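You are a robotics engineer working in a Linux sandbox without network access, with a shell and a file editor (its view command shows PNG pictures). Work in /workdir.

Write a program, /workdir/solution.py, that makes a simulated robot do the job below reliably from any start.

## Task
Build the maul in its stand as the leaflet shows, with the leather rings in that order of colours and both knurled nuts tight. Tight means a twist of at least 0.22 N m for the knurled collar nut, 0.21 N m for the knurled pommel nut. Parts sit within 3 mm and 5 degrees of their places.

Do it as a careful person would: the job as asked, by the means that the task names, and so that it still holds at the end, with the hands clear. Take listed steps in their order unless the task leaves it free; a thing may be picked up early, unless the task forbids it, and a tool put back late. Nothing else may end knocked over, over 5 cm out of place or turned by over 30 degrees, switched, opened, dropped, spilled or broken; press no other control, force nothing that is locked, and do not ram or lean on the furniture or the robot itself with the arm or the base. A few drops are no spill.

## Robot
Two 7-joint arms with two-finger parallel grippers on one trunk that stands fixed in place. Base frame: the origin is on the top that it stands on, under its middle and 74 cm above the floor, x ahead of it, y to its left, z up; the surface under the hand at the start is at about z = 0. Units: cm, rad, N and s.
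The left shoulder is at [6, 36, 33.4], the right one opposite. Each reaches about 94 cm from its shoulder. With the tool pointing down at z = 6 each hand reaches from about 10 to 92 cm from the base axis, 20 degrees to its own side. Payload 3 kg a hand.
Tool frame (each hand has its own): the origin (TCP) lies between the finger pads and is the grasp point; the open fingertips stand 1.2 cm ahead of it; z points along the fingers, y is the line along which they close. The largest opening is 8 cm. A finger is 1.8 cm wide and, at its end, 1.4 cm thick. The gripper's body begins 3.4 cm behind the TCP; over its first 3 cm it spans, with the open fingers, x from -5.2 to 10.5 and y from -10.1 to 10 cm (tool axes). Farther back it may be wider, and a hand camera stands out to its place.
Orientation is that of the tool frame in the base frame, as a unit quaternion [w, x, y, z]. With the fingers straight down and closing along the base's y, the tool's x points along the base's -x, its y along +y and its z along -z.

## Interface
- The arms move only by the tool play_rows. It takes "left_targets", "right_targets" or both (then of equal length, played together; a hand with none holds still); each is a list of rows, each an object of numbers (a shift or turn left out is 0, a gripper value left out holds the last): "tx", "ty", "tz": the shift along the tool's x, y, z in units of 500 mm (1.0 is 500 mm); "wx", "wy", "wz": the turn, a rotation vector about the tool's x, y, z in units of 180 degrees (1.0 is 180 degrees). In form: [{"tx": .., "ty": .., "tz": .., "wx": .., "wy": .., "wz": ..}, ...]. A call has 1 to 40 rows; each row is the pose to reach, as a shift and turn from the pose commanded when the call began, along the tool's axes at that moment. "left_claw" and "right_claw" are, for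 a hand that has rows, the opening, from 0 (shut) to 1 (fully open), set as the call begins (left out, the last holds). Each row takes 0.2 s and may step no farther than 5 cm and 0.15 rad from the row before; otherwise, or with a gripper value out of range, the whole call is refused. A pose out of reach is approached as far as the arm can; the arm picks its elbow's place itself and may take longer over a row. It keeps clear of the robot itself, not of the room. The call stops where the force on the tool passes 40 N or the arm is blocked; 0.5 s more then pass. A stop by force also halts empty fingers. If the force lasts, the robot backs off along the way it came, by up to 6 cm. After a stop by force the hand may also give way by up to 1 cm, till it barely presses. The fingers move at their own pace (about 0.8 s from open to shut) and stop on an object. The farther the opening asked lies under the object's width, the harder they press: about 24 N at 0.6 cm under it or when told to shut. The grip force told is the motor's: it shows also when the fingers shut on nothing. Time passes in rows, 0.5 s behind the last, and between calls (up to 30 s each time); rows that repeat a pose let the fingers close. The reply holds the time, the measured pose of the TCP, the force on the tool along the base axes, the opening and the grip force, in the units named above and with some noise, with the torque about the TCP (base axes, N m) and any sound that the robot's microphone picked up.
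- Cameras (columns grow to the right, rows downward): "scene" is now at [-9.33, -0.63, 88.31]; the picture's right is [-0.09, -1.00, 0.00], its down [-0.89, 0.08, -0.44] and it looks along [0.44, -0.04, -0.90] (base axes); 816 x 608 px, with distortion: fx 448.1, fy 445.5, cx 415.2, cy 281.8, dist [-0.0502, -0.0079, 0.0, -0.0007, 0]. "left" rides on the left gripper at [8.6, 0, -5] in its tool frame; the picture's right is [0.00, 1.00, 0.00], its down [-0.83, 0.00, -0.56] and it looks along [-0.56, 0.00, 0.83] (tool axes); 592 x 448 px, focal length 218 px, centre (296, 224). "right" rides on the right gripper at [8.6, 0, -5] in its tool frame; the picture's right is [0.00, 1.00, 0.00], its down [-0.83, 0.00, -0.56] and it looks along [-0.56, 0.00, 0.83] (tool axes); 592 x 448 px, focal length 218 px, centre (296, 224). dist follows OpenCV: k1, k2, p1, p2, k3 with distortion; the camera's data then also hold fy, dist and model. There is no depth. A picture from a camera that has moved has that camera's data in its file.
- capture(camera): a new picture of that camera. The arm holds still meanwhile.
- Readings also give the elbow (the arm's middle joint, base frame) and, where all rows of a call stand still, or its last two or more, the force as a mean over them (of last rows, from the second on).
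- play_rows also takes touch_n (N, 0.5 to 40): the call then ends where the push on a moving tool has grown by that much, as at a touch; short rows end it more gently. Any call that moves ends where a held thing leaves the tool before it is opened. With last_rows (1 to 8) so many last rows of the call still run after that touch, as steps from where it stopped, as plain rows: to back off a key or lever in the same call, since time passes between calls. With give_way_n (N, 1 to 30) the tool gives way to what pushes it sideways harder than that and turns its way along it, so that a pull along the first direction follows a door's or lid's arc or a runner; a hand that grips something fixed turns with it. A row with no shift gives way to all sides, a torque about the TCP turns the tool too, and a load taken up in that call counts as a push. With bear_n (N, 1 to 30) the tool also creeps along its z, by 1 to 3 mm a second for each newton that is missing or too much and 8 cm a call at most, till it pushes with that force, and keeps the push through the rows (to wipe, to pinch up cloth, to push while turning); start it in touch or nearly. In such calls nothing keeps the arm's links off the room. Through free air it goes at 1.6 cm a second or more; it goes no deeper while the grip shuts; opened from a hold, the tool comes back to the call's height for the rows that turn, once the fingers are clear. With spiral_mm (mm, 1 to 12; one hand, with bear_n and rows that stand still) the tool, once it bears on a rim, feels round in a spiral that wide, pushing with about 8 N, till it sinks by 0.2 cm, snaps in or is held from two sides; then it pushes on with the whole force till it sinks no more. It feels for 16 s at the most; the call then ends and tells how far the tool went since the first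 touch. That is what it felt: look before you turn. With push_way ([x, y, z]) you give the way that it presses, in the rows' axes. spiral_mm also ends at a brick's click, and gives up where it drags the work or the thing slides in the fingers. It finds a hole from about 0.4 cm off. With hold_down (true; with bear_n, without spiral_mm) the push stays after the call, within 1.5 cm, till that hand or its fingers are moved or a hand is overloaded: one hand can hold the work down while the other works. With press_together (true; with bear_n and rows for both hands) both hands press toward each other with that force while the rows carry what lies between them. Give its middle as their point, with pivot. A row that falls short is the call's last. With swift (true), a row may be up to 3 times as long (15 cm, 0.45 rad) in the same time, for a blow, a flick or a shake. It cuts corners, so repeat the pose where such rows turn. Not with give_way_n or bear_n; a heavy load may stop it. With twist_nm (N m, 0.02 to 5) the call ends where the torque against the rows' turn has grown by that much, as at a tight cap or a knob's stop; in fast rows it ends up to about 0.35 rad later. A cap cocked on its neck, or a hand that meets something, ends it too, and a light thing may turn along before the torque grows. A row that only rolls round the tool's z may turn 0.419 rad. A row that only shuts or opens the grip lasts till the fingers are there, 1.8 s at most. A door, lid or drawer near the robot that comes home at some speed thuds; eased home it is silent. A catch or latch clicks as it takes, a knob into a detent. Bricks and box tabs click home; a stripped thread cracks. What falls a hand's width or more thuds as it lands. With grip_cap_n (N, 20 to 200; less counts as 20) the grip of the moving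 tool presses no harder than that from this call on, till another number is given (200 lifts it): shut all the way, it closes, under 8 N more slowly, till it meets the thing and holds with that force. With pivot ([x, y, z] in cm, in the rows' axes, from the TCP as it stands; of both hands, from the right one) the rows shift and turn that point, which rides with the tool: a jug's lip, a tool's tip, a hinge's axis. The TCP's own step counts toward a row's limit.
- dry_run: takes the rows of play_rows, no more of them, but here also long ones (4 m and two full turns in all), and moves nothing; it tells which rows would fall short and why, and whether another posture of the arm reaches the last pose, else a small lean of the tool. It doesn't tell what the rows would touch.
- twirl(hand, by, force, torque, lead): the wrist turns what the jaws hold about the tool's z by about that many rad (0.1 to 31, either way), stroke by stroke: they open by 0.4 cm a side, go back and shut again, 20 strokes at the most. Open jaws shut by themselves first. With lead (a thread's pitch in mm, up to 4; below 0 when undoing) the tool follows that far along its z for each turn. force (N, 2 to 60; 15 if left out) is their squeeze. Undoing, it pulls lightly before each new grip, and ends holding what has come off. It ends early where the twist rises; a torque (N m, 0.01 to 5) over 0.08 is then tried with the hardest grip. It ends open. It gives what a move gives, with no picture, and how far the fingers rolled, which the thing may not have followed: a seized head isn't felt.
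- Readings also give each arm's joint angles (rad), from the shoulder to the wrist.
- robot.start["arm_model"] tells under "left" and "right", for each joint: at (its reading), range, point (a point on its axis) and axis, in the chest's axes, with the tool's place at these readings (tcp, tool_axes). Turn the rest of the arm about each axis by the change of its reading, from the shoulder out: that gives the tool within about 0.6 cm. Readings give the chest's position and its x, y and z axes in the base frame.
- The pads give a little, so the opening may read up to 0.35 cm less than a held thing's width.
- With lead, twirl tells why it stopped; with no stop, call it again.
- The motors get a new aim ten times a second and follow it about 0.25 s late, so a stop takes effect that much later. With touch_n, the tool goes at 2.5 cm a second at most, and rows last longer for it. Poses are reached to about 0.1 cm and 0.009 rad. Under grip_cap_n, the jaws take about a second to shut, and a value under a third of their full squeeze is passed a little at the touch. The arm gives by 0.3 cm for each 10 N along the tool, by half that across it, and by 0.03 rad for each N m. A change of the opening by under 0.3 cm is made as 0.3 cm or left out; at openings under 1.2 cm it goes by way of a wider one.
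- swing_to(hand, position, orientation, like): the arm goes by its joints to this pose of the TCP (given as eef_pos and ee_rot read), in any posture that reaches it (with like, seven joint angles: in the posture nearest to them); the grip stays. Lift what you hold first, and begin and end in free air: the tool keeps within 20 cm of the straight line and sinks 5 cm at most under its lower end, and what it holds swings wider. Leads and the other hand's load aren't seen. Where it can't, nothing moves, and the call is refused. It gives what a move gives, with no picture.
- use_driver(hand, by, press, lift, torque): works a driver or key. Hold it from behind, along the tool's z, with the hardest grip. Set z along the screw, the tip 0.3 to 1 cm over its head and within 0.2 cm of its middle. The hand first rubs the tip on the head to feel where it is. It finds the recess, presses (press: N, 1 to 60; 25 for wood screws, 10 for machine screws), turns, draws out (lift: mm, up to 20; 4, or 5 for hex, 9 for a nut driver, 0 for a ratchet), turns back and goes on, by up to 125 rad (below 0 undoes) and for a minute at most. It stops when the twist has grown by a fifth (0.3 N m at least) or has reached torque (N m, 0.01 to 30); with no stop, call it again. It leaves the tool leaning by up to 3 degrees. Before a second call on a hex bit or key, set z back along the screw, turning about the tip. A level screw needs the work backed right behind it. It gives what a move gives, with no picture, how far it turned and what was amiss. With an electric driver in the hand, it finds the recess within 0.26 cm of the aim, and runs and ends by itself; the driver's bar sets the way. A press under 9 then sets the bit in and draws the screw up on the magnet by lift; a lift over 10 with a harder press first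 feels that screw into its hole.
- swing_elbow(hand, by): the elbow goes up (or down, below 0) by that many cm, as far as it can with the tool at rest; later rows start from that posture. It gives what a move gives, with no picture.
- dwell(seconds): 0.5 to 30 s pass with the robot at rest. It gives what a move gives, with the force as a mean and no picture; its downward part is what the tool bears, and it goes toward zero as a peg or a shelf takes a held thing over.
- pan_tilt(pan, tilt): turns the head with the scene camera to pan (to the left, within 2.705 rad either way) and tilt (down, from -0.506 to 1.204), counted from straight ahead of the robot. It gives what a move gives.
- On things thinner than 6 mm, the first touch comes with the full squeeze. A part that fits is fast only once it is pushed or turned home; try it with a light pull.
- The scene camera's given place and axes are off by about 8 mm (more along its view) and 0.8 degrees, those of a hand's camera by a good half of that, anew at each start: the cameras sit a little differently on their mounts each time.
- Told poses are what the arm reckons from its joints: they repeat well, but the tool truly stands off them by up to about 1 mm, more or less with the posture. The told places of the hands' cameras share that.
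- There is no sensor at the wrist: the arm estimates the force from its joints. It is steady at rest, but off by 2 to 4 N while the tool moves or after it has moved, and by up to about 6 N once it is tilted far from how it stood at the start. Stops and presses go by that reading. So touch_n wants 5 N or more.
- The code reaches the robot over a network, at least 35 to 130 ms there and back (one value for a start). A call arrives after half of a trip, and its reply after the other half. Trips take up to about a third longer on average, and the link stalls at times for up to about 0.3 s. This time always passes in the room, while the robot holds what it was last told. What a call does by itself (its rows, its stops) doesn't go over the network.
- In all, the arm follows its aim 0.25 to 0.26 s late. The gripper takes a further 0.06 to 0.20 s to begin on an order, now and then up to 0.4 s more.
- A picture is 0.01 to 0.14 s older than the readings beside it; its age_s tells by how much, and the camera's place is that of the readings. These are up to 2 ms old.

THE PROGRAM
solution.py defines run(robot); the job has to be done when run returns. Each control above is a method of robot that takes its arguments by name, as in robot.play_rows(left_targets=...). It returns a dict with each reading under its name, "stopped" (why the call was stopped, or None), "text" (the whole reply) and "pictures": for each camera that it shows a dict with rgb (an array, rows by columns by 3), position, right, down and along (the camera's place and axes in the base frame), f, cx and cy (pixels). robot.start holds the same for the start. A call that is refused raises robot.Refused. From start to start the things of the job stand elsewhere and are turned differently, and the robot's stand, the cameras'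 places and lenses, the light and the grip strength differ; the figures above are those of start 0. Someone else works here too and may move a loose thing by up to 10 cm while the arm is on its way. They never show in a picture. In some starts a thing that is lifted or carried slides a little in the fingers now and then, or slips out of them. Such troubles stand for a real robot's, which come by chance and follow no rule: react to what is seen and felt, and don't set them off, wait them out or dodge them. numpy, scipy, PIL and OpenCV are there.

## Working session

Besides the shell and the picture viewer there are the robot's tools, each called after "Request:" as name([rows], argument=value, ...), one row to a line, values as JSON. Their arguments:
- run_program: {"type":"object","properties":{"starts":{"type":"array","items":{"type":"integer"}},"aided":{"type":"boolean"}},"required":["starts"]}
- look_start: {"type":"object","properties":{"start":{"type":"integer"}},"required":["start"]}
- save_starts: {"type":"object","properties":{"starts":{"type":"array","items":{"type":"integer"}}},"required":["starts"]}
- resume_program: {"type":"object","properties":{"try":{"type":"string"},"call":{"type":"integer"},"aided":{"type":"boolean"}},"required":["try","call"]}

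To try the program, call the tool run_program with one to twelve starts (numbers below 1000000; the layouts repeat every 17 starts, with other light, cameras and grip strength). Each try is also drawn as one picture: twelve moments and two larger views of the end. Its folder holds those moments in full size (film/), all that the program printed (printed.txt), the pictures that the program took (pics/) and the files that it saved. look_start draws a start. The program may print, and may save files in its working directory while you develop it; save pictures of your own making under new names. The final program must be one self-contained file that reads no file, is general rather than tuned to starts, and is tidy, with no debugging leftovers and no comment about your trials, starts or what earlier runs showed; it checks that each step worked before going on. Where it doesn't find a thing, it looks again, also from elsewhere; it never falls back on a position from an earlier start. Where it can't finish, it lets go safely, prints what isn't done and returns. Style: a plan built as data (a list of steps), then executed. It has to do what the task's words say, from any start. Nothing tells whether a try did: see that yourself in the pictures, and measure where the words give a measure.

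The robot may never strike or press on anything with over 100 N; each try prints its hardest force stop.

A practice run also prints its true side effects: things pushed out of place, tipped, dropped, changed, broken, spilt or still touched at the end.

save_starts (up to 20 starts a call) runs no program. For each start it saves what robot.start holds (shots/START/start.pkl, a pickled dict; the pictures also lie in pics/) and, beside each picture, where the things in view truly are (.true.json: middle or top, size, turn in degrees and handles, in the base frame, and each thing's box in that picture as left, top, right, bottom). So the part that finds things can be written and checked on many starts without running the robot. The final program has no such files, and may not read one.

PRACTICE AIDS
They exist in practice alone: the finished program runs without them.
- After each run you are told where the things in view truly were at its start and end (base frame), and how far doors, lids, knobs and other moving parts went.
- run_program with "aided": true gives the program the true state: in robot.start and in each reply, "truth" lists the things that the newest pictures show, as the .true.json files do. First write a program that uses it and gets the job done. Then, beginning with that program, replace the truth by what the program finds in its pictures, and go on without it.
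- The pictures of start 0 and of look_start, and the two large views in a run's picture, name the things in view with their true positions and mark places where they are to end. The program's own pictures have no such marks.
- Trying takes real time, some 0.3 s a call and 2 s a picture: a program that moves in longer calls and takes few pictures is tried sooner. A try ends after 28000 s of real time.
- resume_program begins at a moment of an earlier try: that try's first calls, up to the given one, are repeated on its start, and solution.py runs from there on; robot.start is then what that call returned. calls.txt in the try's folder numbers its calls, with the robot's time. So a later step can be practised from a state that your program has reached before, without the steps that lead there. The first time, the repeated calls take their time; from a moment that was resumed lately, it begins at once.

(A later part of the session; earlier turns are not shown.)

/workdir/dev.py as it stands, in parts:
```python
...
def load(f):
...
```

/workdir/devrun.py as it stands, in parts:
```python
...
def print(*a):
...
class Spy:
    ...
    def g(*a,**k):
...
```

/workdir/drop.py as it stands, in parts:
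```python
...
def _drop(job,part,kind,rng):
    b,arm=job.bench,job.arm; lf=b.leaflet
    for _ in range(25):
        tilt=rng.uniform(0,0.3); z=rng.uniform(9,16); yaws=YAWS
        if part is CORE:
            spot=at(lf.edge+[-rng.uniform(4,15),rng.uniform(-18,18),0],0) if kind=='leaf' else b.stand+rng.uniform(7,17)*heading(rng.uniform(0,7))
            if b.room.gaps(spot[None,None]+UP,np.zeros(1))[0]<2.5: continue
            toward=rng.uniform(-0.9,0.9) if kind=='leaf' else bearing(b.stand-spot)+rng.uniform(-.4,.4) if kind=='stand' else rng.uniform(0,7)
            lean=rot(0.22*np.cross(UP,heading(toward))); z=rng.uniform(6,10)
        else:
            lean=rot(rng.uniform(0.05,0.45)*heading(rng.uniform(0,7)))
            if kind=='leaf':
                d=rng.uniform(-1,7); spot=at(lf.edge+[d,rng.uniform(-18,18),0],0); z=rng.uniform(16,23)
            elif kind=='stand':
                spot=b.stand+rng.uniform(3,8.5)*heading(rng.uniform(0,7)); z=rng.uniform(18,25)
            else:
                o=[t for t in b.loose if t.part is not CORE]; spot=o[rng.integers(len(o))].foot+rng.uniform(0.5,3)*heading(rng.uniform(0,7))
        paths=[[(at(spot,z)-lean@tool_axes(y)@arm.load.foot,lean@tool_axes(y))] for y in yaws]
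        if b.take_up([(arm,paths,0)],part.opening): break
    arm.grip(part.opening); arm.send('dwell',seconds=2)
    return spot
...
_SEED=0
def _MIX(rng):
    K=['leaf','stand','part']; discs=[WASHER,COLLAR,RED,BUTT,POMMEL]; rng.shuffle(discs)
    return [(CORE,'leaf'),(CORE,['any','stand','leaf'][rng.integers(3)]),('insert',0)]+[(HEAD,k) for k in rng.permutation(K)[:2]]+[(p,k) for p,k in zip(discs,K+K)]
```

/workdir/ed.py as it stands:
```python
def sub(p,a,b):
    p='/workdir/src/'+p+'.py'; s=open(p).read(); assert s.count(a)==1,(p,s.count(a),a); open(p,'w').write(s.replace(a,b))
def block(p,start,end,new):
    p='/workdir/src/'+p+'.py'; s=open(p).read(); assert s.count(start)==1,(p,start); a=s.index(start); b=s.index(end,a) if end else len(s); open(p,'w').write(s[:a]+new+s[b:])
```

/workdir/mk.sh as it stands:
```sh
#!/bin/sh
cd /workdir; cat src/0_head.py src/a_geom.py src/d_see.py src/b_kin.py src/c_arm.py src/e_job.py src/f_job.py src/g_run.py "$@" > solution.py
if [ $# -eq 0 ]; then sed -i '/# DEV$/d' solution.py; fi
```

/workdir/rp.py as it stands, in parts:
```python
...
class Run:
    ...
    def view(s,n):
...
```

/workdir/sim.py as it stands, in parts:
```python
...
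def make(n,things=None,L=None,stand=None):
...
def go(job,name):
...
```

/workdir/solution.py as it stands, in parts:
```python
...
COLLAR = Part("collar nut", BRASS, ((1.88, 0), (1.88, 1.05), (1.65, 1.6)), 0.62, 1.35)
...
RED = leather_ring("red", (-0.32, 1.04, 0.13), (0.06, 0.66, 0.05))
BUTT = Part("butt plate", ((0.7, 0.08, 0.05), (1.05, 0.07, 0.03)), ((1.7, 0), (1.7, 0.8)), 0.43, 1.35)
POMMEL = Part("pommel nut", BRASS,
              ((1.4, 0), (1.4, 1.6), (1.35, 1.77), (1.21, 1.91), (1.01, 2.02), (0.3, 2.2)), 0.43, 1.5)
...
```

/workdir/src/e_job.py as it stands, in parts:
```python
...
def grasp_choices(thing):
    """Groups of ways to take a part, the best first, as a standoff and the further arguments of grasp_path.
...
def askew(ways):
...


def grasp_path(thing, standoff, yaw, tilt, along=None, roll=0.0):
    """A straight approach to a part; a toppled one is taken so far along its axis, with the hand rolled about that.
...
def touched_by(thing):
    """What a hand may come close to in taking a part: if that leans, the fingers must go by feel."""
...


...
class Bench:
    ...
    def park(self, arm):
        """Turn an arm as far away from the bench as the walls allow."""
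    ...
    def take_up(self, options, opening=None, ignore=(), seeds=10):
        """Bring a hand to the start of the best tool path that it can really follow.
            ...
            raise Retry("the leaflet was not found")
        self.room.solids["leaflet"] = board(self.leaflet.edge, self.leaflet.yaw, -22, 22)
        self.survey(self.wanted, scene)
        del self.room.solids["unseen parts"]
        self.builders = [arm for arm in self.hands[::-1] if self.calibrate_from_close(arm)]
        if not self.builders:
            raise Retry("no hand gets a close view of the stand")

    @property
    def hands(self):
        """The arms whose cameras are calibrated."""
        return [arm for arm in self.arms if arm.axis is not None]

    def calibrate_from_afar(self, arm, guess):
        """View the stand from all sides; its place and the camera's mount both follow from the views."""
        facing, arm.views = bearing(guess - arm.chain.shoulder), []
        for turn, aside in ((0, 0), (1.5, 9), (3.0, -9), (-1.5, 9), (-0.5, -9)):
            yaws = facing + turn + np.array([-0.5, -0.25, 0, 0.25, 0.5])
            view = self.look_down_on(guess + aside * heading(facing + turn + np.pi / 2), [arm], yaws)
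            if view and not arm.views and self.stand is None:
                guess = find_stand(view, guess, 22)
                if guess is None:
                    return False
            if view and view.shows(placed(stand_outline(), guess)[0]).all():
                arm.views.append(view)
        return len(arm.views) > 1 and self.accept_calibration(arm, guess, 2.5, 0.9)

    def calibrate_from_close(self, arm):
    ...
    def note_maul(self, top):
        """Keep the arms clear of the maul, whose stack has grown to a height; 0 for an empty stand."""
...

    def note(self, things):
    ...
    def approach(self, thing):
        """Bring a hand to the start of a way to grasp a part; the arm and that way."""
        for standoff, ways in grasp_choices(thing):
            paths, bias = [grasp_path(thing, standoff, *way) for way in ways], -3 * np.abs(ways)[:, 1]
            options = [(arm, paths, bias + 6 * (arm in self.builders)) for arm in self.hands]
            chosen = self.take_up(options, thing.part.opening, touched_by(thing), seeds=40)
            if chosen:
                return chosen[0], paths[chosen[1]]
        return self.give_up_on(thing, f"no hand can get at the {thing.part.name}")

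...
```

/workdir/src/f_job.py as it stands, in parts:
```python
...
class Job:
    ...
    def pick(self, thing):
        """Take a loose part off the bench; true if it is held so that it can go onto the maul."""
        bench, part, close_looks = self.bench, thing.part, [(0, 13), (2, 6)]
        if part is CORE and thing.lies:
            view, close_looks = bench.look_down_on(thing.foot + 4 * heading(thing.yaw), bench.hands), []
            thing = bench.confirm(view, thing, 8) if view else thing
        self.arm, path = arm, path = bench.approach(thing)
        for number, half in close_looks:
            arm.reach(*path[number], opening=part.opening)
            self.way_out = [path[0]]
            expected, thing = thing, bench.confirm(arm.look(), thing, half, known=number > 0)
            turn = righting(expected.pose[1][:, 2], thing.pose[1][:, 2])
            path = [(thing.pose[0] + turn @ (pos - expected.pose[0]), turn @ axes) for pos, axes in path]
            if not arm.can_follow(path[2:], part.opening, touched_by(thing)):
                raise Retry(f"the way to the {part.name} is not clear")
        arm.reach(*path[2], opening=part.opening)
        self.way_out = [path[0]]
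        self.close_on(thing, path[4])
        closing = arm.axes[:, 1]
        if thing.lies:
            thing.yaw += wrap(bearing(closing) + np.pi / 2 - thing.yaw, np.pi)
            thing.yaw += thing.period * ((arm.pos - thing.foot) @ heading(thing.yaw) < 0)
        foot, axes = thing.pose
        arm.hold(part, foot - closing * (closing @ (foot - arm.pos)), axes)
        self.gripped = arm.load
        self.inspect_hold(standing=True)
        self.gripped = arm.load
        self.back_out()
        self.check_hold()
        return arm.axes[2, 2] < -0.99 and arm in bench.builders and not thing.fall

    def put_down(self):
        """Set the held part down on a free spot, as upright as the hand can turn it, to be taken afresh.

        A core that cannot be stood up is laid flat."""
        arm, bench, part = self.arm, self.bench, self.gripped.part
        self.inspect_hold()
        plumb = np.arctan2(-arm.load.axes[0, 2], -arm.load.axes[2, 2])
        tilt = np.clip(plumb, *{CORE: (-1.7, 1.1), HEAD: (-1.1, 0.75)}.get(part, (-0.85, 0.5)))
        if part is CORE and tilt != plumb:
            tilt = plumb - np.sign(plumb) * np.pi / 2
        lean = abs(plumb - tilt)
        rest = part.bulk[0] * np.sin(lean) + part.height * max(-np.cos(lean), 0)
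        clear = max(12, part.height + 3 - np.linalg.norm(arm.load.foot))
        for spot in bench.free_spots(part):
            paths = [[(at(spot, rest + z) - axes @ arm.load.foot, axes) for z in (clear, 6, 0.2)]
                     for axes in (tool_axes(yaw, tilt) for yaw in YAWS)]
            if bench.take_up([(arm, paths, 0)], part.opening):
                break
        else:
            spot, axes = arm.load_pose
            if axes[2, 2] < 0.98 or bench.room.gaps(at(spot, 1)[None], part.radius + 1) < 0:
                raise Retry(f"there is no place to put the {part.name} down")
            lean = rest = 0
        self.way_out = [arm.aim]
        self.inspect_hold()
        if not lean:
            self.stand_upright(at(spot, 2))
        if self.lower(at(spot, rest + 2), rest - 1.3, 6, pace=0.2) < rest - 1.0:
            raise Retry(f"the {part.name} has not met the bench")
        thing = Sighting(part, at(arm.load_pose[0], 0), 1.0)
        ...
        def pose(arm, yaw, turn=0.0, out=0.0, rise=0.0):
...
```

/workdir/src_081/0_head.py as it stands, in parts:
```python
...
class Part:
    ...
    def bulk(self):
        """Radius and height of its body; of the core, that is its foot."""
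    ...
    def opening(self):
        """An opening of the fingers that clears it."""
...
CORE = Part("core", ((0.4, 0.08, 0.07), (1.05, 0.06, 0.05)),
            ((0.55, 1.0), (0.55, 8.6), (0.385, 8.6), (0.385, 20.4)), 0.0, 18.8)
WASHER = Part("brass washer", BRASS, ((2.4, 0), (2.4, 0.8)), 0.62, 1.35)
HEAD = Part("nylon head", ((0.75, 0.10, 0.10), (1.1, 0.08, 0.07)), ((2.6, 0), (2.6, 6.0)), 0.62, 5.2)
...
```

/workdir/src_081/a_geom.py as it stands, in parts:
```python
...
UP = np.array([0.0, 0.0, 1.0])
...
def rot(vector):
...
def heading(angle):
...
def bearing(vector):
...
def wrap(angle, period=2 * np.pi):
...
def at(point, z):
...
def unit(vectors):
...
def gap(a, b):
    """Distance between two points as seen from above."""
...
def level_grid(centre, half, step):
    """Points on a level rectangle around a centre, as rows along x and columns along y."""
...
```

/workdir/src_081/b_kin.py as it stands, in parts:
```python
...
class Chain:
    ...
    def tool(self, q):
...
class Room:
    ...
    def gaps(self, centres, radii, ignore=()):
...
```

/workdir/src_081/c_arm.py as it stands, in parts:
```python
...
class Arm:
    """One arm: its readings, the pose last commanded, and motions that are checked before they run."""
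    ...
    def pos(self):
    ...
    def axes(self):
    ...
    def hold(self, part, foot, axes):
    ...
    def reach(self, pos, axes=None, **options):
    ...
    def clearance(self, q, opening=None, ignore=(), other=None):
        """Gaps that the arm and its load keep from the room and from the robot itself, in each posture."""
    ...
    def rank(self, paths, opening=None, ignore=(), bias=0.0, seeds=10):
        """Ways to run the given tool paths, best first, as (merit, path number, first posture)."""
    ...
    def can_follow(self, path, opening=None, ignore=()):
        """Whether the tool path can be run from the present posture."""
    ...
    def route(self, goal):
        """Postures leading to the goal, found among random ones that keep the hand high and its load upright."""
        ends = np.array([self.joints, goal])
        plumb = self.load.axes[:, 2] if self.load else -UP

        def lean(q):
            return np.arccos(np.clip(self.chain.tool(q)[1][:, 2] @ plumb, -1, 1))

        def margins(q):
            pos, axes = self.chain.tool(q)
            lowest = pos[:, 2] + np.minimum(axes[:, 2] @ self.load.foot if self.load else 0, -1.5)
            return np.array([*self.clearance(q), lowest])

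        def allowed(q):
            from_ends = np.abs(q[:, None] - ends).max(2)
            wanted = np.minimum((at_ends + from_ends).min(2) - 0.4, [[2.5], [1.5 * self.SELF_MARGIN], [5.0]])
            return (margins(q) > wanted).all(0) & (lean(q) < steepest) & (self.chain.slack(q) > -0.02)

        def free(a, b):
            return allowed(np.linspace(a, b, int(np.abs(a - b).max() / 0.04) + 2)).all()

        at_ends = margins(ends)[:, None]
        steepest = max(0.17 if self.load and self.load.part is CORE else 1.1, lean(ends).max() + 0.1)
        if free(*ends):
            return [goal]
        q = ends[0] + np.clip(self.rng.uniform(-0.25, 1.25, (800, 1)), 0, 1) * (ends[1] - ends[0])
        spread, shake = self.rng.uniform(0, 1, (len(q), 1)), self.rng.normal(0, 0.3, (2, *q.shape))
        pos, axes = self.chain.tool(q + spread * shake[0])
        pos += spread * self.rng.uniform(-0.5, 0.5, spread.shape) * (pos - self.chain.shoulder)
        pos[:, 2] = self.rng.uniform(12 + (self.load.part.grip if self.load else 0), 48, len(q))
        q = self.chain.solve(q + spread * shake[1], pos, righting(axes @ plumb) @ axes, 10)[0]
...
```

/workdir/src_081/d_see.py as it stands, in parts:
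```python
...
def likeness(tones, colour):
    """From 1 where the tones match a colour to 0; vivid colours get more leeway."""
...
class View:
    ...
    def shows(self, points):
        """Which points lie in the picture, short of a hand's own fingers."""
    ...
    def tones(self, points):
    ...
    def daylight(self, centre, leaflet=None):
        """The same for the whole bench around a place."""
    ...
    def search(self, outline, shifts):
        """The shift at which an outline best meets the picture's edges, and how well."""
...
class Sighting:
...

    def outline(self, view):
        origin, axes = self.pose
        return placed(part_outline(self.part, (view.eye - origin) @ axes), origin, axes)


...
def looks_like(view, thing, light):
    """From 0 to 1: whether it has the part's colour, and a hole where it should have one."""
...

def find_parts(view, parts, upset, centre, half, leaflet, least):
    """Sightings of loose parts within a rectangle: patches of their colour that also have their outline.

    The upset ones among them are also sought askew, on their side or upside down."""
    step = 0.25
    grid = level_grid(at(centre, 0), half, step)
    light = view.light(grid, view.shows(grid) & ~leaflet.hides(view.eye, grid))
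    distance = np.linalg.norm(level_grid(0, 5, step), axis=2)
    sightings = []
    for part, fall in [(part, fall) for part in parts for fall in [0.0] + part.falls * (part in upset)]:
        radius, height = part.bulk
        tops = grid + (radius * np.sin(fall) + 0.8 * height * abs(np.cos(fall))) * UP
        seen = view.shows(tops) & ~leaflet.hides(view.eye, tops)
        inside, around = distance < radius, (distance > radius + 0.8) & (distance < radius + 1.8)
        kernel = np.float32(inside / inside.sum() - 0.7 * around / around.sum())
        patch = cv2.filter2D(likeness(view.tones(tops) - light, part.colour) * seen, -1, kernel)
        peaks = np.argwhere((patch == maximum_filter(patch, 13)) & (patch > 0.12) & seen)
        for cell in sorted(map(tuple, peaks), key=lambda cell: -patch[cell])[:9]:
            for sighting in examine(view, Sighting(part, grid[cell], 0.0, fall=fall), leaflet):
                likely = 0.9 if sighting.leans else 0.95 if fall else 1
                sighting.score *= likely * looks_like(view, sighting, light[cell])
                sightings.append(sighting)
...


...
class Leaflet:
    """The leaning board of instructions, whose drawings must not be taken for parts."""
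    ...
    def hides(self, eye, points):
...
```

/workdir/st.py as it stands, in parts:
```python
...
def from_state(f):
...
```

View /workdir/v/a.png

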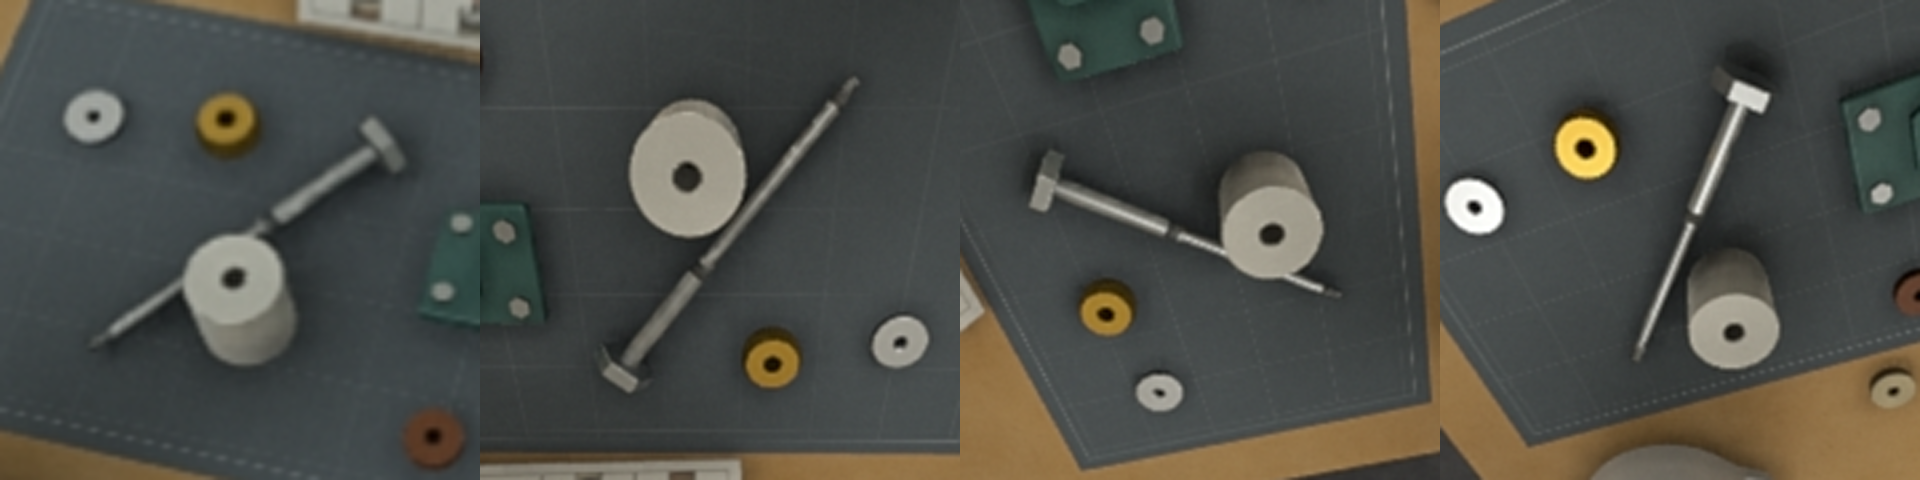

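```bash
cd /workdir && mkdir -p keep && cp -r runs/082_start14 keep/ && cat > t92.py <<'EOF'
from rp import *
import time
R=Run('082_start14'); ims=[]; L=Leaflet(*R.state['leaflet'])
c=np.array([29.5,26.3,0]); yaw=np.radians(53+90-20)
_ex=examine
for n in list(R.pic)[-4:]:
    v=R.view(n)
    import vis
    def ex(view,g,l):
        r=_ex(view,g,l)
        if g.lies: print('   peak',g.foot[:2],[(t.foot[:2].round(1).tolist(),round(t.yaw,2),round(float(t.score),2),round(float(looks_like(view,t,view.daylight(t.foot,L))),2)) for t in r[:1]])
        return r
    vis.examine=ex
    t0=time.time(); S=find_parts(v,[CORE],{CORE},R.state['stand'] if 'scene' in R.pic[n] else c,(38,46) if 'scene' in R.pic[n] else 20,L,0.3)
    print(n,round(time.time()-t0,1),[(t.foot[:2].round(1).tolist(),round(t.yaw,2),round(float(t.score),2)) for t in S])
EOF
python3 t92.py | cut -c1-200
```

```text
   peak [35.23 37.26] [([35.3, 37.2], np.float64(3.89), 0.49, 0.54)]
   peak [68.98 35.76] [([67.5, 35.2], np.float64(5.79), 0.32, 0.98)]
   peak [ 68.98 -33.74] [([68.7, -32.2], np.float64(4.65), 0.27, 0.94)]
   peak [ 5.23 28.01] [([6.3, 26.3], np.float64(2.79), 0.38, 0.99)]
   peak [ 68.98 -27.24] [([67.0, -27.1], np.float64(2.14), 0.27, 0.84)]
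   peak [ 68.98 -22.74] [([67.9, -24.1], np.float64(2.61), 0.31, 0.91)]
   peak [68.98 39.51] [([67.2, 37.8], np.float64(5.72), 0.29, 0.97)]
   peak [  5.48 -28.24] [([6.6, -28.0], np.float64(0.84), 0.36, 0.02)]
   peak [34.73 51.01] [([33.6, 52.7], np.float64(5.56), 0.32, 0.01)]
122 12.1 [([35.7, 37.5], np.float64(0.87), 0.44), ([6.3, 26.3], np.float64(2.79), 0.35), ([6.5, -27.7], np.float64(0.35), 0.31), ([34.1, 51.5], np.float64(0.52), 0.31), ([3.2, 28.6], np.float64(0.87),
   peak [35.25 37.05] [([35.3, 37.1], np.float64(3.89), 0.37, 0.52)]
   peak [45.5  26.05] [([46.4, 27.3], np.float64(4.66), 0.44, 0.97)]
   peak [45.75 20.3 ] [([46.7, 19.9], np.float64(4.58), 0.49, 0.65)]
   peak [24.  24.8] [([23.6, 25.3], np.float64(6.0), 0.35, 0.3)]
   peak [46.   13.05] [([45.8, 12.8], np.float64(1.61), 0.47, 0.96)]
   peak [27.   23.05] [([27.0, 24.4], np.float64(4.73), 0.34, 0.23)]
   peak [27.5  26.05] [([26.9, 26.8], np.float64(4.73), 0.5, 0.33)]
   peak [37.25 20.3 ] [([37.1, 20.1], np.float64(2.46), 0.74, 1.0)]
   peak [33.5  23.05] [([34.3, 22.1], np.float64(4.15), 0.41, 0.25)]
128 13.0 [([37.1, 20.1], np.float64(2.46), 0.7), ([35.7, 37.4], np.float64(0.0), 0.45), ([45.8, 12.8], np.float64(1.61), 0.42), ([46.3, 27.3], np.float64(4.65), 0.42), ([46.7, 21.5], np.float64(0.87),
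   peak [35.5  36.55] [([35.6, 36.4], np.float64(4.13), 0.44, 0.48)]
   peak [25.25 24.05] [([25.6, 22.6], np.float64(4.84), 0.4, 0.27)]
   peak [ 9.5 38.8] [([10.7, 39.3], np.float64(2.1), 0.28, 0.81)]
   peak [45.75 20.05] [([45.1, 20.5], np.float64(4.79), 0.45, 0.97)]
   peak [45.75 25.8 ] [([44.8, 26.7], np.float64(0.07), 0.51, 0.97)]
   peak [46.  13.3] [([46.9, 13.8], np.float64(1.74), 0.48, 0.95)]
   peak [25.   28.55] [([26.2, 27.9], np.float64(5.7), 0.34, 0.99)]
   peak [12.   35.05] [([13.1, 36.7], np.float64(3.62), 0.34, 0.89)]
   peak [36.5 20.8] [([36.9, 19.9], np.float64(2.43), 0.72, 0.99)]
131 11.7 [([36.9, 19.9], np.float64(2.43), 0.68), ([35.8, 37.3], np.float64(0.52), 0.52), ([44.8, 26.7], np.float64(0.07), 0.47), ([46.9, 13.8], np.float64(1.74), 0.43), ([45.1, 20.5], np.float64(4.79
   peak [36.   37.05] [([36.0, 36.8], np.float64(5.38), 0.4, 0.62)]
   peak [25.25 25.05] [([26.7, 25.9], np.float64(3.83), 0.4, 0.56)]
   peak [20.75 25.05] [([20.9, 25.2], np.float64(2.14), 0.41, 0.01)]
   peak [12.5  34.05] [([13.0, 32.3], np.float64(5.93), 0.29, 0.29)]
   peak [35.75 20.8 ] [([37.1, 20.1], np.float64(2.45), 0.71, 0.98)]
   peak [45.75 26.05] [([44.5, 27.7], np.float64(3.16), 0.51, 0.4)]
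   peak [46.  20.3] [([45.5, 19.7], np.float64(4.7), 0.4, 0.01)]
   peak [ 9.5  30.55] [([10.1, 28.1], np.float64(3.12), 0.33, 1.0)]
   peak [46.5  12.05] [([45.6, 12.5], np.float64(1.58), 0.39, 0.93)]
133 12.7 [([37.1, 20.1], np.float64(2.45), 0.67), ([35.8, 37.3], np.float64(0.35), 0.4), ([20.8, 24.2], np.float64(0.17), 0.34), ([45.6, 12.5], np.float64(1.58), 0.34), ([9.0, 28.2], np.float64(3.09),
```

```bash
cd /workdir && cat > e16.py <<'EOF'
from ed import *
sub('d_see','''def find_parts(view''','''def patch_filters(part, fall, step):
    """Filters that answer to a part's shape as seen from above, in each way that it may be turned."""
    if part is CORE and fall:
        grids = (np.moveaxis(level_grid(0, 14, step) @ rot(yaw * UP), 2, 0) for yaw in np.arange(0, 2 * np.pi, 0.07))
        shapes = (np.minimum(np.maximum(abs(x) - 0.5, abs(y) - 1.7), np.maximum(abs(x - 6) - 6, abs(y) - 0.5))
                  for x, y, _ in grids)
    else:
        shapes = [np.linalg.norm(level_grid(0, 5, step), axis=2) - part.bulk[0]]
    for distance in shapes:
        inside, around = distance < 0, (distance > 0.8) & (distance < 1.8)
        yield np.float32(inside / inside.sum() - 0.7 * around / around.sum())


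def find_parts(view''')
sub('d_see','''    distance = np.linalg.norm(level_grid(0, 5, step), axis=2)
''','')
sub('d_see','''        inside, around = distance < radius, (distance > radius + 0.8) & (distance < radius + 1.8)
        kernel = np.float32(inside / inside.sum() - 0.7 * around / around.sum())
        patch = cv2.filter2D(likeness(view.tones(tops) - light, part.colour) * seen, -1, kernel)
''','''        alike = likeness(view.tones(tops) - light, part.colour) * seen
        patch = np.max([cv2.filter2D(alike, -1, kernel) for kernel in patch_filters(part, fall, step)], 0)
''')
EOF
python3 e16.py; sed -i 's/            for sighting in examine(view, Sighting(part, grid\[cell\], 0.0, fall=fall), leaflet):/            for sighting in examine(view, Sighting(part, grid[cell], patch[cell], fall=fall), leaflet):/' src/d_see.py; sed -i "s/print('   peak',g.foot\[:2\],/print('   peak',g.foot[:2],round(float(g.score),2),/; s/round(t.yaw,2)/round(float(t.yaw),2)/g" t92.py; python3 t92.py | cut -c1-200
```

```text
   peak [46.48 14.76] 0.77 [([45.4, 16.5], 2.65, 0.47, 0.94)]
   peak [45.98 10.76] 0.76 [([46.0, 9.2], 4.73, 0.53, 0.96)]
   peak [45.98  3.51] 0.76 [([46.0, 4.3], 4.78, 0.57, 0.95)]
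   peak [45.73 21.26] 0.75 [([45.1, 23.7], 0.01, 0.46, 0.93)]
   peak [46.48 -0.74] 0.75 [([46.9, -1.3], 4.61, 0.53, 0.05)]
   peak [ 46.73 -13.24] 0.73 [([46.6, -13.5], 1.6, 0.51, 0.96)]
   peak [37.23 20.01] 0.73 [([37.0, 20.1], 2.44, 0.67, 0.99)]
   peak [46.23 -6.99] 0.71 [([47.4, -7.7], 5.91, 0.56, 0.94)]
   peak [45.23 26.51] 0.7 [([45.0, 27.0], 0.09, 0.44, 0.93)]
122 14.0 [([37.0, 20.1], 2.44, 0.63), ([46.0, 4.3], 4.78, 0.52), ([47.3, -7.6], 5.91, 0.5), ([46.1, -1.5], 1.6, 0.5), ([48.0, -13.7], 1.72, 0.49), ([46.0, 9.2], 4.73, 0.49), ([45.5, 14.7], 2.51, 0.48)
   peak [46.25 14.05] 0.73 [([45.9, 15.8], 4.68, 0.49, 0.57)]
   peak [46.25  9.05] 0.73 [([45.9, 7.5], 1.58, 0.55, 0.97)]
   peak [45.5 21.3] 0.72 [([46.2, 22.1], 4.61, 0.41, 0.18)]
   peak [45.25 26.55] 0.69 [([46.4, 27.3], 4.67, 0.44, 0.97)]
   peak [37.75 19.55] 0.67 [([37.1, 20.1], 2.46, 0.74, 1.0)]
   peak [28.75 26.8 ] 0.6 [([28.3, 26.7], 4.7, 0.45, 0.35)]
   peak [34.75 37.55] 0.33 [([35.3, 37.1], 3.89, 0.37, 0.52)]
   peak [17.75 24.3 ] 0.31 [([16.9, 24.4], -0.0, 0.48, 0.97)]
   peak [29.75 20.3 ] 0.3 [([28.5, 20.9], 4.68, 0.28, 0.02)]
128 12.4 [([37.1, 20.1], 2.46, 0.7), ([45.9, 7.5], 1.58, 0.5), ([35.7, 37.4], 0.0, 0.45), ([16.9, 24.4], 6.28, 0.45), ([45.8, 12.8], 1.61, 0.42), ([46.4, 27.3], 4.67, 0.4), ([46.7, 21.5], 0.87, 0.4), 
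   peak [46.25 14.05] 0.76 [([45.9, 13.8], 1.68, 0.5, 0.56)]
   peak [45.5  21.05] 0.75 [([45.1, 20.4], 4.72, 0.46, 0.01)]
   peak [46.25  9.55] 0.75 [([45.8, 9.2], 1.58, 0.48, 0.98)]
   peak [45.25 26.3 ] 0.72 [([44.7, 26.6], 0.09, 0.51, 0.97)]
   peak [37.25 20.3 ] 0.71 [([36.9, 19.9], 2.43, 0.71, 0.99)]
   peak [24.5 29.3] 0.63 [([23.5, 30.3], 5.67, 0.38, 0.99)]
   peak [27.75 27.05] 0.63 [([27.6, 26.2], 5.82, 0.37, 0.99)]
   peak [34.5 22.3] 0.58 [([34.4, 22.4], 0.29, 0.39, 0.98)]
   peak [ 9.75 29.8 ] 0.48 [([8.6, 28.5], 2.9, 0.32, 0.95)]
131 14.2 [([36.9, 19.9], 2.43, 0.67), ([35.8, 37.3], 0.52, 0.52), ([44.7, 26.6], 0.09, 0.47), ([45.1, 22.3], 4.76, 0.46), ([45.8, 9.2], 1.58, 0.44), ([46.8, 13.8], 1.74, 0.43), ([27.6, 26.1], 5.76, 0.
   peak [46.  21.8] 0.71 [([45.5, 22.1], 4.7, 0.44, 0.01)]
   peak [46.5 10.3] 0.7 [([45.4, 10.6], 3.1, 0.38, 0.49)]
   peak [36.75 20.3 ] 0.67 [([37.0, 20.1], 2.45, 0.71, 0.98)]
   peak [45.75 26.8 ] 0.66 [([44.5, 27.7], 3.16, 0.5, 0.4)]
   peak [46.25 15.55] 0.63 [([45.6, 15.0], 3.14, 0.46, 0.49)]
   peak [28.   27.55] 0.56 [([26.5, 28.2], 3.94, 0.45, 0.61)]
   peak [23.25 31.55] 0.46 [([23.3, 29.8], 5.68, 0.47, 0.98)]
   peak [25.5 30.3] 0.46 [([25.6, 28.9], 3.97, 0.45, 0.7)]
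   peak [ 9.75 40.05] 0.45 [([8.7, 42.7], 1.61, 0.32, 0.0)]
133 15.0 [([37.1, 20.1], 2.45, 0.67), ([23.3, 29.8], 5.68, 0.44), ([35.8, 37.3], 0.35, 0.4), ([20.8, 24.2], 0.17, 0.34), ([45.0, 26.7], 0.36, 0.31), ([44.1, 21.9], 0.35, 0.3)]
```

```bash
cd /workdir && cat > e17.py <<'EOF'
from ed import *
sub('d_see','''        seen = view.shows(tops) & ~leaflet.hides(view.eye, tops)
''','''        backdrop = tops + 3 * unit(tops - view.eye) if part is CORE and fall else tops
        seen = view.shows(tops) & ~leaflet.hides(view.eye, backdrop)
''')
EOF
python3 e17.py; python3 t92.py | cut -c1-200 | awk 'NR%10<4&&NR%10>0||NR%10==0'
cat > t93.py <<'EOF'
exec(open('/workdir/sim.py').read().split("if __name__")[0])
_rt=Arm.route
def rt(s,g):
    r=_rt(s,g)
    if s.load and r:
        Q=[s.joints]+r; P=np.concatenate([s.chain.tool(np.linspace(a,b,15))[0] for a,b in zip(Q,Q[1:])])
        dy=P[:,1].max()-s.axis[1]
        if dy>38 or P[:,0].min()<3: LOG.append(f'OFF {s.load.part.name[:5]} {s.name[0]} dy{dy:.0f} x{P[:,0].min():.0f} n{len(r)}')
    if not r: LOG.append('noroute')
    return r
Arm.route=rt
for n in map(int,sys.argv[1:]): go(make(n),n)
EOF
export OMP_NUM_THREADS=1 OPENBLAS_NUM_THREADS=1 Q=1; (python3 t93.py 0 1 2 3 4 5 6 7 8 > v/s1.txt 2>&1 &  python3 t93.py 9 10 11 12 13 14 15 16 > v/s2.txt 2>&1; wait); cat v/s1.txt v/s2.txt | cut -c1-320
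```

```text
   peak [37.23 20.01] 0.73 [([37.0, 20.1], 2.44, 0.67, 0.99)]
   peak [28.48 26.51] 0.66 [([27.9, 26.4], 5.74, 0.43, 0.99)]
   peak [ 68.98 -31.24] 0.66 [([68.4, -31.9], 1.95, 0.29, 0.95)]
122 16.2 [([37.0, 20.1], 2.44, 0.63), ([35.7, 37.5], 0.87, 0.44), ([27.9, 26.4], 5.74, 0.4), ([5.9, 28.5], 0.35, 0.33), ([68.7, 33.1], 1.67, 0.33), ([6.5, -27.7], 0.35, 0.31), ([-6.7, 29.8], 6.24, 0.3
   peak [37.75 19.55] 0.67 [([37.1, 20.1], 2.46, 0.74, 1.0)]
   peak [28.75 26.8 ] 0.6 [([28.3, 26.7], 4.7, 0.45, 0.35)]
   peak [34.75 37.55] 0.33 [([35.3, 37.1], 3.89, 0.37, 0.52)]
128 13.1 [([37.1, 20.1], 2.46, 0.7), ([35.7, 37.4], 0.0, 0.45), ([16.9, 24.4], 6.28, 0.45), ([46.7, 21.5], 0.87, 0.4), ([27.6, 26.1], 0.87, 0.37), ([46.6, 26.1], 0.7, 0.37), ([34.7, 28.5], 6.15, 0.33)
   peak [37.25 20.3 ] 0.71 [([36.9, 19.9], 2.43, 0.71, 0.99)]
   peak [24.5 29.3] 0.63 [([23.5, 30.3], 5.67, 0.38, 0.99)]
   peak [27.75 27.05] 0.63 [([27.6, 26.2], 5.82, 0.37, 0.99)]
131 14.9 [([36.9, 19.9], 2.43, 0.67), ([35.8, 37.3], 0.52, 0.52), ([27.6, 26.1], 5.76, 0.38), ([46.7, 24.3], 0.87, 0.36), ([23.5, 30.2], 5.67, 0.36), ([34.4, 22.4], 0.29, 0.36)]
   peak [36.75 20.3 ] 0.67 [([37.0, 20.1], 2.45, 0.71, 0.98)]
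   peak [28.   27.55] 0.56 [([26.5, 28.2], 3.94, 0.45, 0.61)]
   peak [23.25 31.55] 0.46 [([23.3, 29.8], 5.68, 0.47, 0.98)]
133 14.3 [([37.1, 20.1], 2.45, 0.67), ([23.3, 29.8], 5.68, 0.44), ([7.5, 27.4], 3.03, 0.42), ([35.8, 37.3], 0.35, 0.4), ([10.8, 27.1], 3.06, 0.36), ([20.8, 24.2], 0.17, 0.34), ([44.1, 21.9], 0.35, 0.3
0 | rl | 43s
1 | rl | 41s
2 | rl | 58s
3 | rl | 41s
4 | rl | 42s
5 | rl | 44s
6 | rl | 45s
7 | rl | 38s
8 | rl | 43s
9 | rl | 69s | noroute x5 | OFF brown l dy12 x1 n2
10 | rl | 59s
11 | rl | 61s
12 | rl | 46s
13 | rl | 46s
14 | rl | 69s
15 | rl | 48s
16 | l | 58s
```

```bash
cd /workdir && diff -r src_081 src | head -120
```

```text
diff -r src_081/d_see.py src/d_see.py
294a295,307
> def patch_filters(part, fall, step):
>     """Filters that answer to a part's shape as seen from above, in each way that it may be turned."""
>     if part is CORE and fall:
>         grids = (np.moveaxis(level_grid(0, 14, step) @ rot(yaw * UP), 2, 0) for yaw in np.arange(0, 2 * np.pi, 0.07))
>         shapes = (np.minimum(np.maximum(abs(x) - 0.5, abs(y) - 1.7), np.maximum(abs(x - 6) - 6, abs(y) - 0.5))
>                   for x, y, _ in grids)
>     else:
>         shapes = [np.linalg.norm(level_grid(0, 5, step), axis=2) - part.bulk[0]]
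>     for distance in shapes:
>         inside, around = distance < 0, (distance > 0.8) & (distance < 1.8)
>         yield np.float32(inside / inside.sum() - 0.7 * around / around.sum())
> 
> 
302d314
<     distance = np.linalg.norm(level_grid(0, 5, step), axis=2)
307,310c319,322
<         seen = view.shows(tops) & ~leaflet.hides(view.eye, tops)
<         inside, around = distance < radius, (distance > radius + 0.8) & (distance < radius + 1.8)
<         kernel = np.float32(inside / inside.sum() - 0.7 * around / around.sum())
<         patch = cv2.filter2D(likeness(view.tones(tops) - light, part.colour) * seen, -1, kernel)
---
>         backdrop = tops + 3 * unit(tops - view.eye) if part is CORE and fall else tops
>         seen = view.shows(tops) & ~leaflet.hides(view.eye, backdrop)
>         alike = likeness(view.tones(tops) - light, part.colour) * seen
>         patch = np.max([cv2.filter2D(alike, -1, kernel) for kernel in patch_filters(part, fall, step)], 0)
313c325
<             for sighting in examine(view, Sighting(part, grid[cell], 0.0, fall=fall), leaflet):
---
>             for sighting in examine(view, Sighting(part, grid[cell], patch[cell], fall=fall), leaflet):
diff -r src_081/e_job.py src/e_job.py
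29a30
>     every = list(product((ahead, back), tilts))
31c32
<         groups = [list(product((ahead, back), tilts))]
---
>         groups = [every, askew(every)]
39c40,47
<         return [(8, ways) for ways in (turning, steeper, askew(turning + steeper), laying, askew(laying))]
---
>         groups = [turning, steeper, askew(turning + steeper), laying, askew(laying)]
>     elif thing.part is HEAD:
>         # Either end may become its top, and it is best taken near that end.
>         turning = [(yaw, tilt, 3 - 1.4 * np.sign(tilt + 0.1) * np.cos(yaw - ahead)) for yaw, tilt in every]
>         rolled = [(*way, roll) for way in turning for roll in (0.3, -0.3)]
>         laying = [(*way, along, roll) for way in every for along in (1.6, 4.4) for roll in (0, 0.3, -0.3)]
>         groups = [[way for way in turning if abs(way[1] + 0.15) > least] for least in (0.5, 0.3, 0)]
>         groups += [rolled + askew(turning), laying + askew(rolled)]
41,45c49
<         groups = [[(ahead, -0.78), (back, 0.45)], [(ahead, -0.5), (back, 0.26)], [(ahead, 0), (back, 0)]]
<     every = list(product((ahead, back), tilts))
<     groups.append(every + askew(every))
<     if thing.part is HEAD and not thing.leans:
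<         groups.append(list(product((ahead, back), tilts, (4.4, 1.6), (0.3, -0.3))))
---
>         groups = [[(ahead, -0.78), (back, 0.45)], [(ahead, -0.5), (back, 0.26)], every, askew(every)]
260c264,266
<         self.note(seen + [old for old in self.loose if all(gap(old.foot, new.foot) > 3 for new in seen)])
---
>         surplus = self.surplus(self.updated_by(seen))
>         known = self.updated_by([thing for thing in seen if thing not in surplus])
>         self.note([thing for thing in known if thing not in surplus])
261a268,275
> 
>     def updated_by(self, seen):
>         return seen + [old for old in self.loose if all(gap(old.foot, new.foot) > 3 for new in seen)]
> 
>     def surplus(self, things):
>         """The toppled ones that must be tricks of the eye, since all of their kind show more plainly elsewhere."""
>         return [thing for thing in things if thing.fall and self.wanted.count(thing.part)
>                 <= sum(other.part is thing.part and other.score > thing.score for other in things)]
diff -r src_081/f_job.py src/f_job.py
94c94,96
<         thing.yaw += thing.lies * wrap(bearing(closing) + np.pi / 2 - thing.yaw, np.pi)
---
>         if thing.lies:
>             thing.yaw += wrap(bearing(closing) + np.pi / 2 - thing.yaw, np.pi)
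>             thing.yaw += thing.period * ((arm.pos - thing.foot) @ heading(thing.yaw) < 0)
```

```bash
cd /workdir && cat > e18.py <<'EOF'
from ed import *
sub('d_see','Sighting(part, grid[cell], patch[cell], fall=fall)','Sighting(part, grid[cell], 0.0, fall=fall)')
sub('c_arm','''    @property
    def balls(self):
''','''    @property
    def hangs(self):
        """Whether it is held so far from its weight that it has to be kept plumb."""
        return np.linalg.norm(self.foot) > 12

    @property
    def ends(self):
        return [self.foot, self.foot + self.part.height * self.axes[:, 2]]

    @property
    def balls(self):
''')
sub('c_arm','''that keep the hand high and its load upright."""
        ends = np.array([self.joints, goal])
        plumb = self.load.axes[:, 2] if self.load else -UP
''','''that keep the hand high and fairly upright."""
        ends, hangs = np.array([self.joints, goal]), self.load and self.load.hangs
        plumb = self.load.axes[:, 2] if hangs else -UP
        tips = np.array([1.5 * UP, *(self.load.ends if self.load else [])])
''')
sub('c_arm','''            lowest = pos[:, 2] + np.minimum(axes[:, 2] @ self.load.foot if self.load else 0, -1.5)
            return np.array([*self.clearance(q), lowest])
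''','''            return np.array([*self.clearance(q), pos[:, 2] + (axes[:, 2] @ tips.T).min(1)])
''')
sub('c_arm','''max(0.17 if self.load and self.load.part is CORE else 1.1,''','''max(0.17 if hangs else 1.1,''')
sub('f_job','''            if axes[2, 2] < 0.98 or bench.room.gaps(at(spot, 1)[None], part.radius + 1) < 0:
''','''            cramped = bench.room.gaps(at(spot, 1)[None], part.radius + 1) < 0
            if axes[2, 2] < 0.98 or cramped or gap(spot, bench.stand) > 36:
''')
EOF
python3 e18.py; cat t89.py; ls /tmp/core*.pkl 2>/dev/null; grep -l "core.*pkl" t8*.py topple.py
```

```text
"""offline: grasp a fallen core and put it down (kinematics only)"""
from st import *
from builtins import print as _p
import re,glob,sys,collections,time
R=pickle.load(open(f'/tmp/core{sys.argv[1]}.pkl','rb')); c=collections.Counter()
for name,_,foot,yaw,fall,ok in R[::2]:
    d=f'runs/{sys.argv[2]}_start{name}'; m=re.search(r'#(\d+) STATE done 2\n',open(d+'/log.txt').read())
    job,b=from_state(f'{d}/state_{m[1]}.pkl'); b.note([t for t in b.loose if t.part is not CORE])
    for a in b.arms: b.park(a)
    th=Sighting(CORE,at(foot,0),1,yaw,b.leaflet.stops_core(at(foot,0),yaw)); b.note(b.loose+[th]); t=time.time()
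    job.inspect_hold=lambda standing=False:None; job.check_hold=lambda:None; job.lower=lambda target,lowest,*a,**k:(job.arm.reach(at(target,lowest+1.3)-job.arm.axes@job.arm.load.foot),lowest+1.3)[1]
    try:
        job.arm,path=arm,path=b.approach(th); arm.reach(*path[4]); b.forget(th); arm.hold(CORE,*th.pose); job.gripped=arm.load; arm.reach(*path[0])
        plumb=np.arctan2(-arm.load.axes[0,2],-arm.load.axes[2,2]); h=np.linalg.norm(arm.load.foot)
        r=job.put_down(); r='stood' if -1.7<plumb<1.1 else 'laid'
    except Retry as e: r=str(e)[:30]; plumb=h=0
    c[r]+=1
    if r!='stood' or time.time()-t>15: _p(name,foot,yaw,round(th.fall,2),r,round(plumb,2),round(h,1),round(time.time()-t),flush=True)
_p(c)
/tmp/core1.pkl
/tmp/core2.pkl
t83.py
t85.py
t86.py
t87.py
t89.py
```

```bash
cd /workdir && cat > e19.py <<'EOF'
from ed import *
sub('d_see','''    def outline(self, view):
''','''    def opening(self, tool):
        """An opening of the fingers that clears it, across it or else by its ends."""
        return self.part.height + 1.4 if abs(tool[:, 1] @ self.pose[1][:, 2]) > 0.7 else self.part.opening

    def outline(self, view):
''')
sub('e_job','''        laying = [(*way, along, roll) for way in every for along in (1.6, 4.4) for roll in (0, 0.3, -0.3)]
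        groups = [[way for way in turning if abs(way[1] + 0.15) > least] for least in (0.5, 0.3, 0)]
        groups += [rolled + askew(turning), laying + askew(rolled)]
''','''        by_ends = [(yaw + np.pi / 2, tilt, 3) for yaw, tilt in every]
        laying = [(*way, along, roll) for way in every for along in (1.6, 4.4) for roll in (0, 0.3, -0.3)]
        groups = [[way for way in turning if abs(way[1] + 0.15) > least] for least in (0.5, 0.3, 0)]
        groups += [rolled, by_ends, askew(turning) + laying, askew(rolled)]
''')
sub('e_job','''self.take_up(options, thing.part.opening, touched_by(thing), seeds=40)''','''self.take_up(options, thing.opening(paths[0][0][1]), touched_by(thing), seeds=40)''')
sub('f_job','''        for number, half in close_looks:
            arm.reach(*path[number], opening=part.opening)
''','''        opening = thing.opening(arm.axes)
        for number, half in close_looks:
            arm.reach(*path[number], opening=opening)
''')
sub('f_job','''arm.can_follow(path[2:], part.opening, touched_by(thing))''','''arm.can_follow(path[2:], opening, touched_by(thing))''')
sub('f_job','''arm.reach(*path[2], opening=part.opening)''','''arm.reach(*path[2], opening=opening)''')
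sub('f_job','''wrap(bearing(closing) + np.pi / 2 - thing.yaw, np.pi)''','''wrap(bearing(closing) - thing.yaw, np.pi / 2)''')
sub('f_job','''        arm.hold(part, foot - closing * (closing @ (foot - arm.pos)), axes)
''','''        arm.hold(part, foot - closing * (closing @ (foot + part.bulk[1] / 2 * axes[:, 2] - arm.pos)), axes)
''')
sub('f_job','''        A core that cannot be stood up is laid flat."""''','''        A core that cannot be stood up is laid flat, and so is a head that is held by its ends."""''')
sub('f_job','''        lean = abs(plumb - tilt)
''','''        tilt, lean = (0, np.pi / 2) if abs(arm.load.axes[1, 2]) > 0.7 else (tilt, abs(plumb - tilt))
''')
EOF
python3 e19.py; awk 'length>120' src/*.py; cat > t94.py <<'EOF'
"""offline: lying heads resting against things: which group is feasible"""
from t90 import *
import random
rng=np.random.default_rng(int(sys.argv[1])); c=collections.Counter()
for d in sorted(glob.glob('runs/081_start*'))[int(sys.argv[1])::2]:
    m=re.search(r'#(\d+) STATE done 2\n',open(d+'/log.txt').read())
    job,b=from_state(f'{d}/state_{m[1]}.pkl'); base=[t for t in b.loose if t.part not in (CORE,WASHER,HEAD)]; b.note(base); b.note_maul(3)
    for a in b.arms: b.park(a)
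    for k in range(8):
        while 1:
            if k<4: p=b.leaflet.edge+rot(b.leaflet.yaw*UP)@[-rng.uniform(1.6,4),rng.uniform(-20,20),0]; yaw=np.pi/2+b.leaflet.yaw+rng.normal(0,.15)
            else:
                a=rng.uniform(0,7); p=b.stand+np.clip(12*heading(a),[-5.7,-8.1,0],[5.7,8.1,0])+rng.uniform(0,2)*heading(a); yaw=a+np.pi/2+rng.normal(0,.3)
            if all(gap(p,t.foot)>4.2 for t in base): break
        th=Sighting(HEAD,at(p,0),1,yaw,np.pi/2); b.note(base+[th]); g=None
        for i,(s,ways) in enumerate(grasp_choices(th)):
            P=[grasp_path(th,s,*w) for w in ways]
            if any(arm.rank(P,th.opening(P[0][0][1]),touched_by(th),0,12) for arm in b.hands): g=i; break
        c['leaf' if k<4 else 'stand',g]+=1
        if g is None: _p(d[9:],(p-b.stand).round(1),round(yaw%np.pi,2),round(p[0]-b.leaflet.edge[0],1))
_p(sorted(c.items(),key=str))
EOF
export OMP_NUM_THREADS=1 OPENBLAS_NUM_THREADS=1; (python3 t94.py 0 > v/s1.txt 2>&1 & python3 t94.py 1 > v/s2.txt 2>&1; wait); cat v/s1.txt v/s2.txt | cut -c1-400
```

```text
Traceback (most recent call last):
  File "/workdir/t94.py", line 20, in <module>
    if g is None: _p(d[9:],(p-b.stand).round(1),round(yaw%np.pi,2),round(p[0]-b.leaflet.edge[0],1))
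                  ^^
NameError: name '_p' is not defined. Did you mean: 'np'?
Traceback (most recent call last):
  File "/workdir/t94.py", line 20, in <module>
    if g is None: _p(d[9:],(p-b.stand).round(1),round(yaw%np.pi,2),round(p[0]-b.leaflet.edge[0],1))
                  ^^
NameError: name '_p' is not defined. Did you mean: 'np'?
```

```bash
cd /workdir && sed -i 's/^import random/from builtins import print as _p/' t94.py; export OMP_NUM_THREADS=1 OPENBLAS_NUM_THREADS=1; (python3 t94.py 0 > v/s1.txt 2>&1 & python3 t94.py 1 > v/s2.txt 2>&1; wait); cat v/s1.txt v/s2.txt | cut -c1-400
```

```text
start7 [12.5 22.7  0. ] 1.68 -1.9
[(('leaf', 3), 11), (('leaf', 4), 12), (('leaf', None), 1), (('stand', 0), 12), (('stand', 1), 5), (('stand', 2), 2), (('stand', 3), 3), (('stand', 4), 2)]
start16 [ 9.7 -3.4  0. ] 1.33 -1.9
[(('leaf', 3), 6), (('leaf', 4), 17), (('leaf', None), 1), (('stand', 0), 11), (('stand', 1), 4), (('stand', 2), 4), (('stand', 3), 5)]
```

```bash
cd /workdir && python3 - <<'EOF'
s=open('drop.py').read()
s=s[:s.index('_SEED=0')]+'''_SEED=1
def _MIX(rng):
    K=['leaf','stand','part']; discs=[WASHER,COLLAR,RED,BUTT,POMMEL]; rng.shuffle(discs)
    return [(CORE,'any'),(CORE,['any','stand','leaf'][rng.integers(3)]),('insert',0)]+[(HEAD,k) for k in rng.permutation(K)]+[(p,k) for p,k in zip(discs,K)]
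'''
s=s.replace("lean=rot(0.22*np.cross","lean=rot(0.3*np.cross").replace("z=rng.uniform(16,23)","z=rng.uniform(16,23)\n                if part is HEAD: spot=at(lf.edge+[-rng.uniform(0,6),rng.uniform(-18,18),0],0); z=rng.uniform(9,16)")
open('drop.py','w').write(s)
EOF
sh mk.sh devrun.py drop.py; python3 -c "import ast;ast.parse(open('solution.py').read())"
```

```text
(no output)
```

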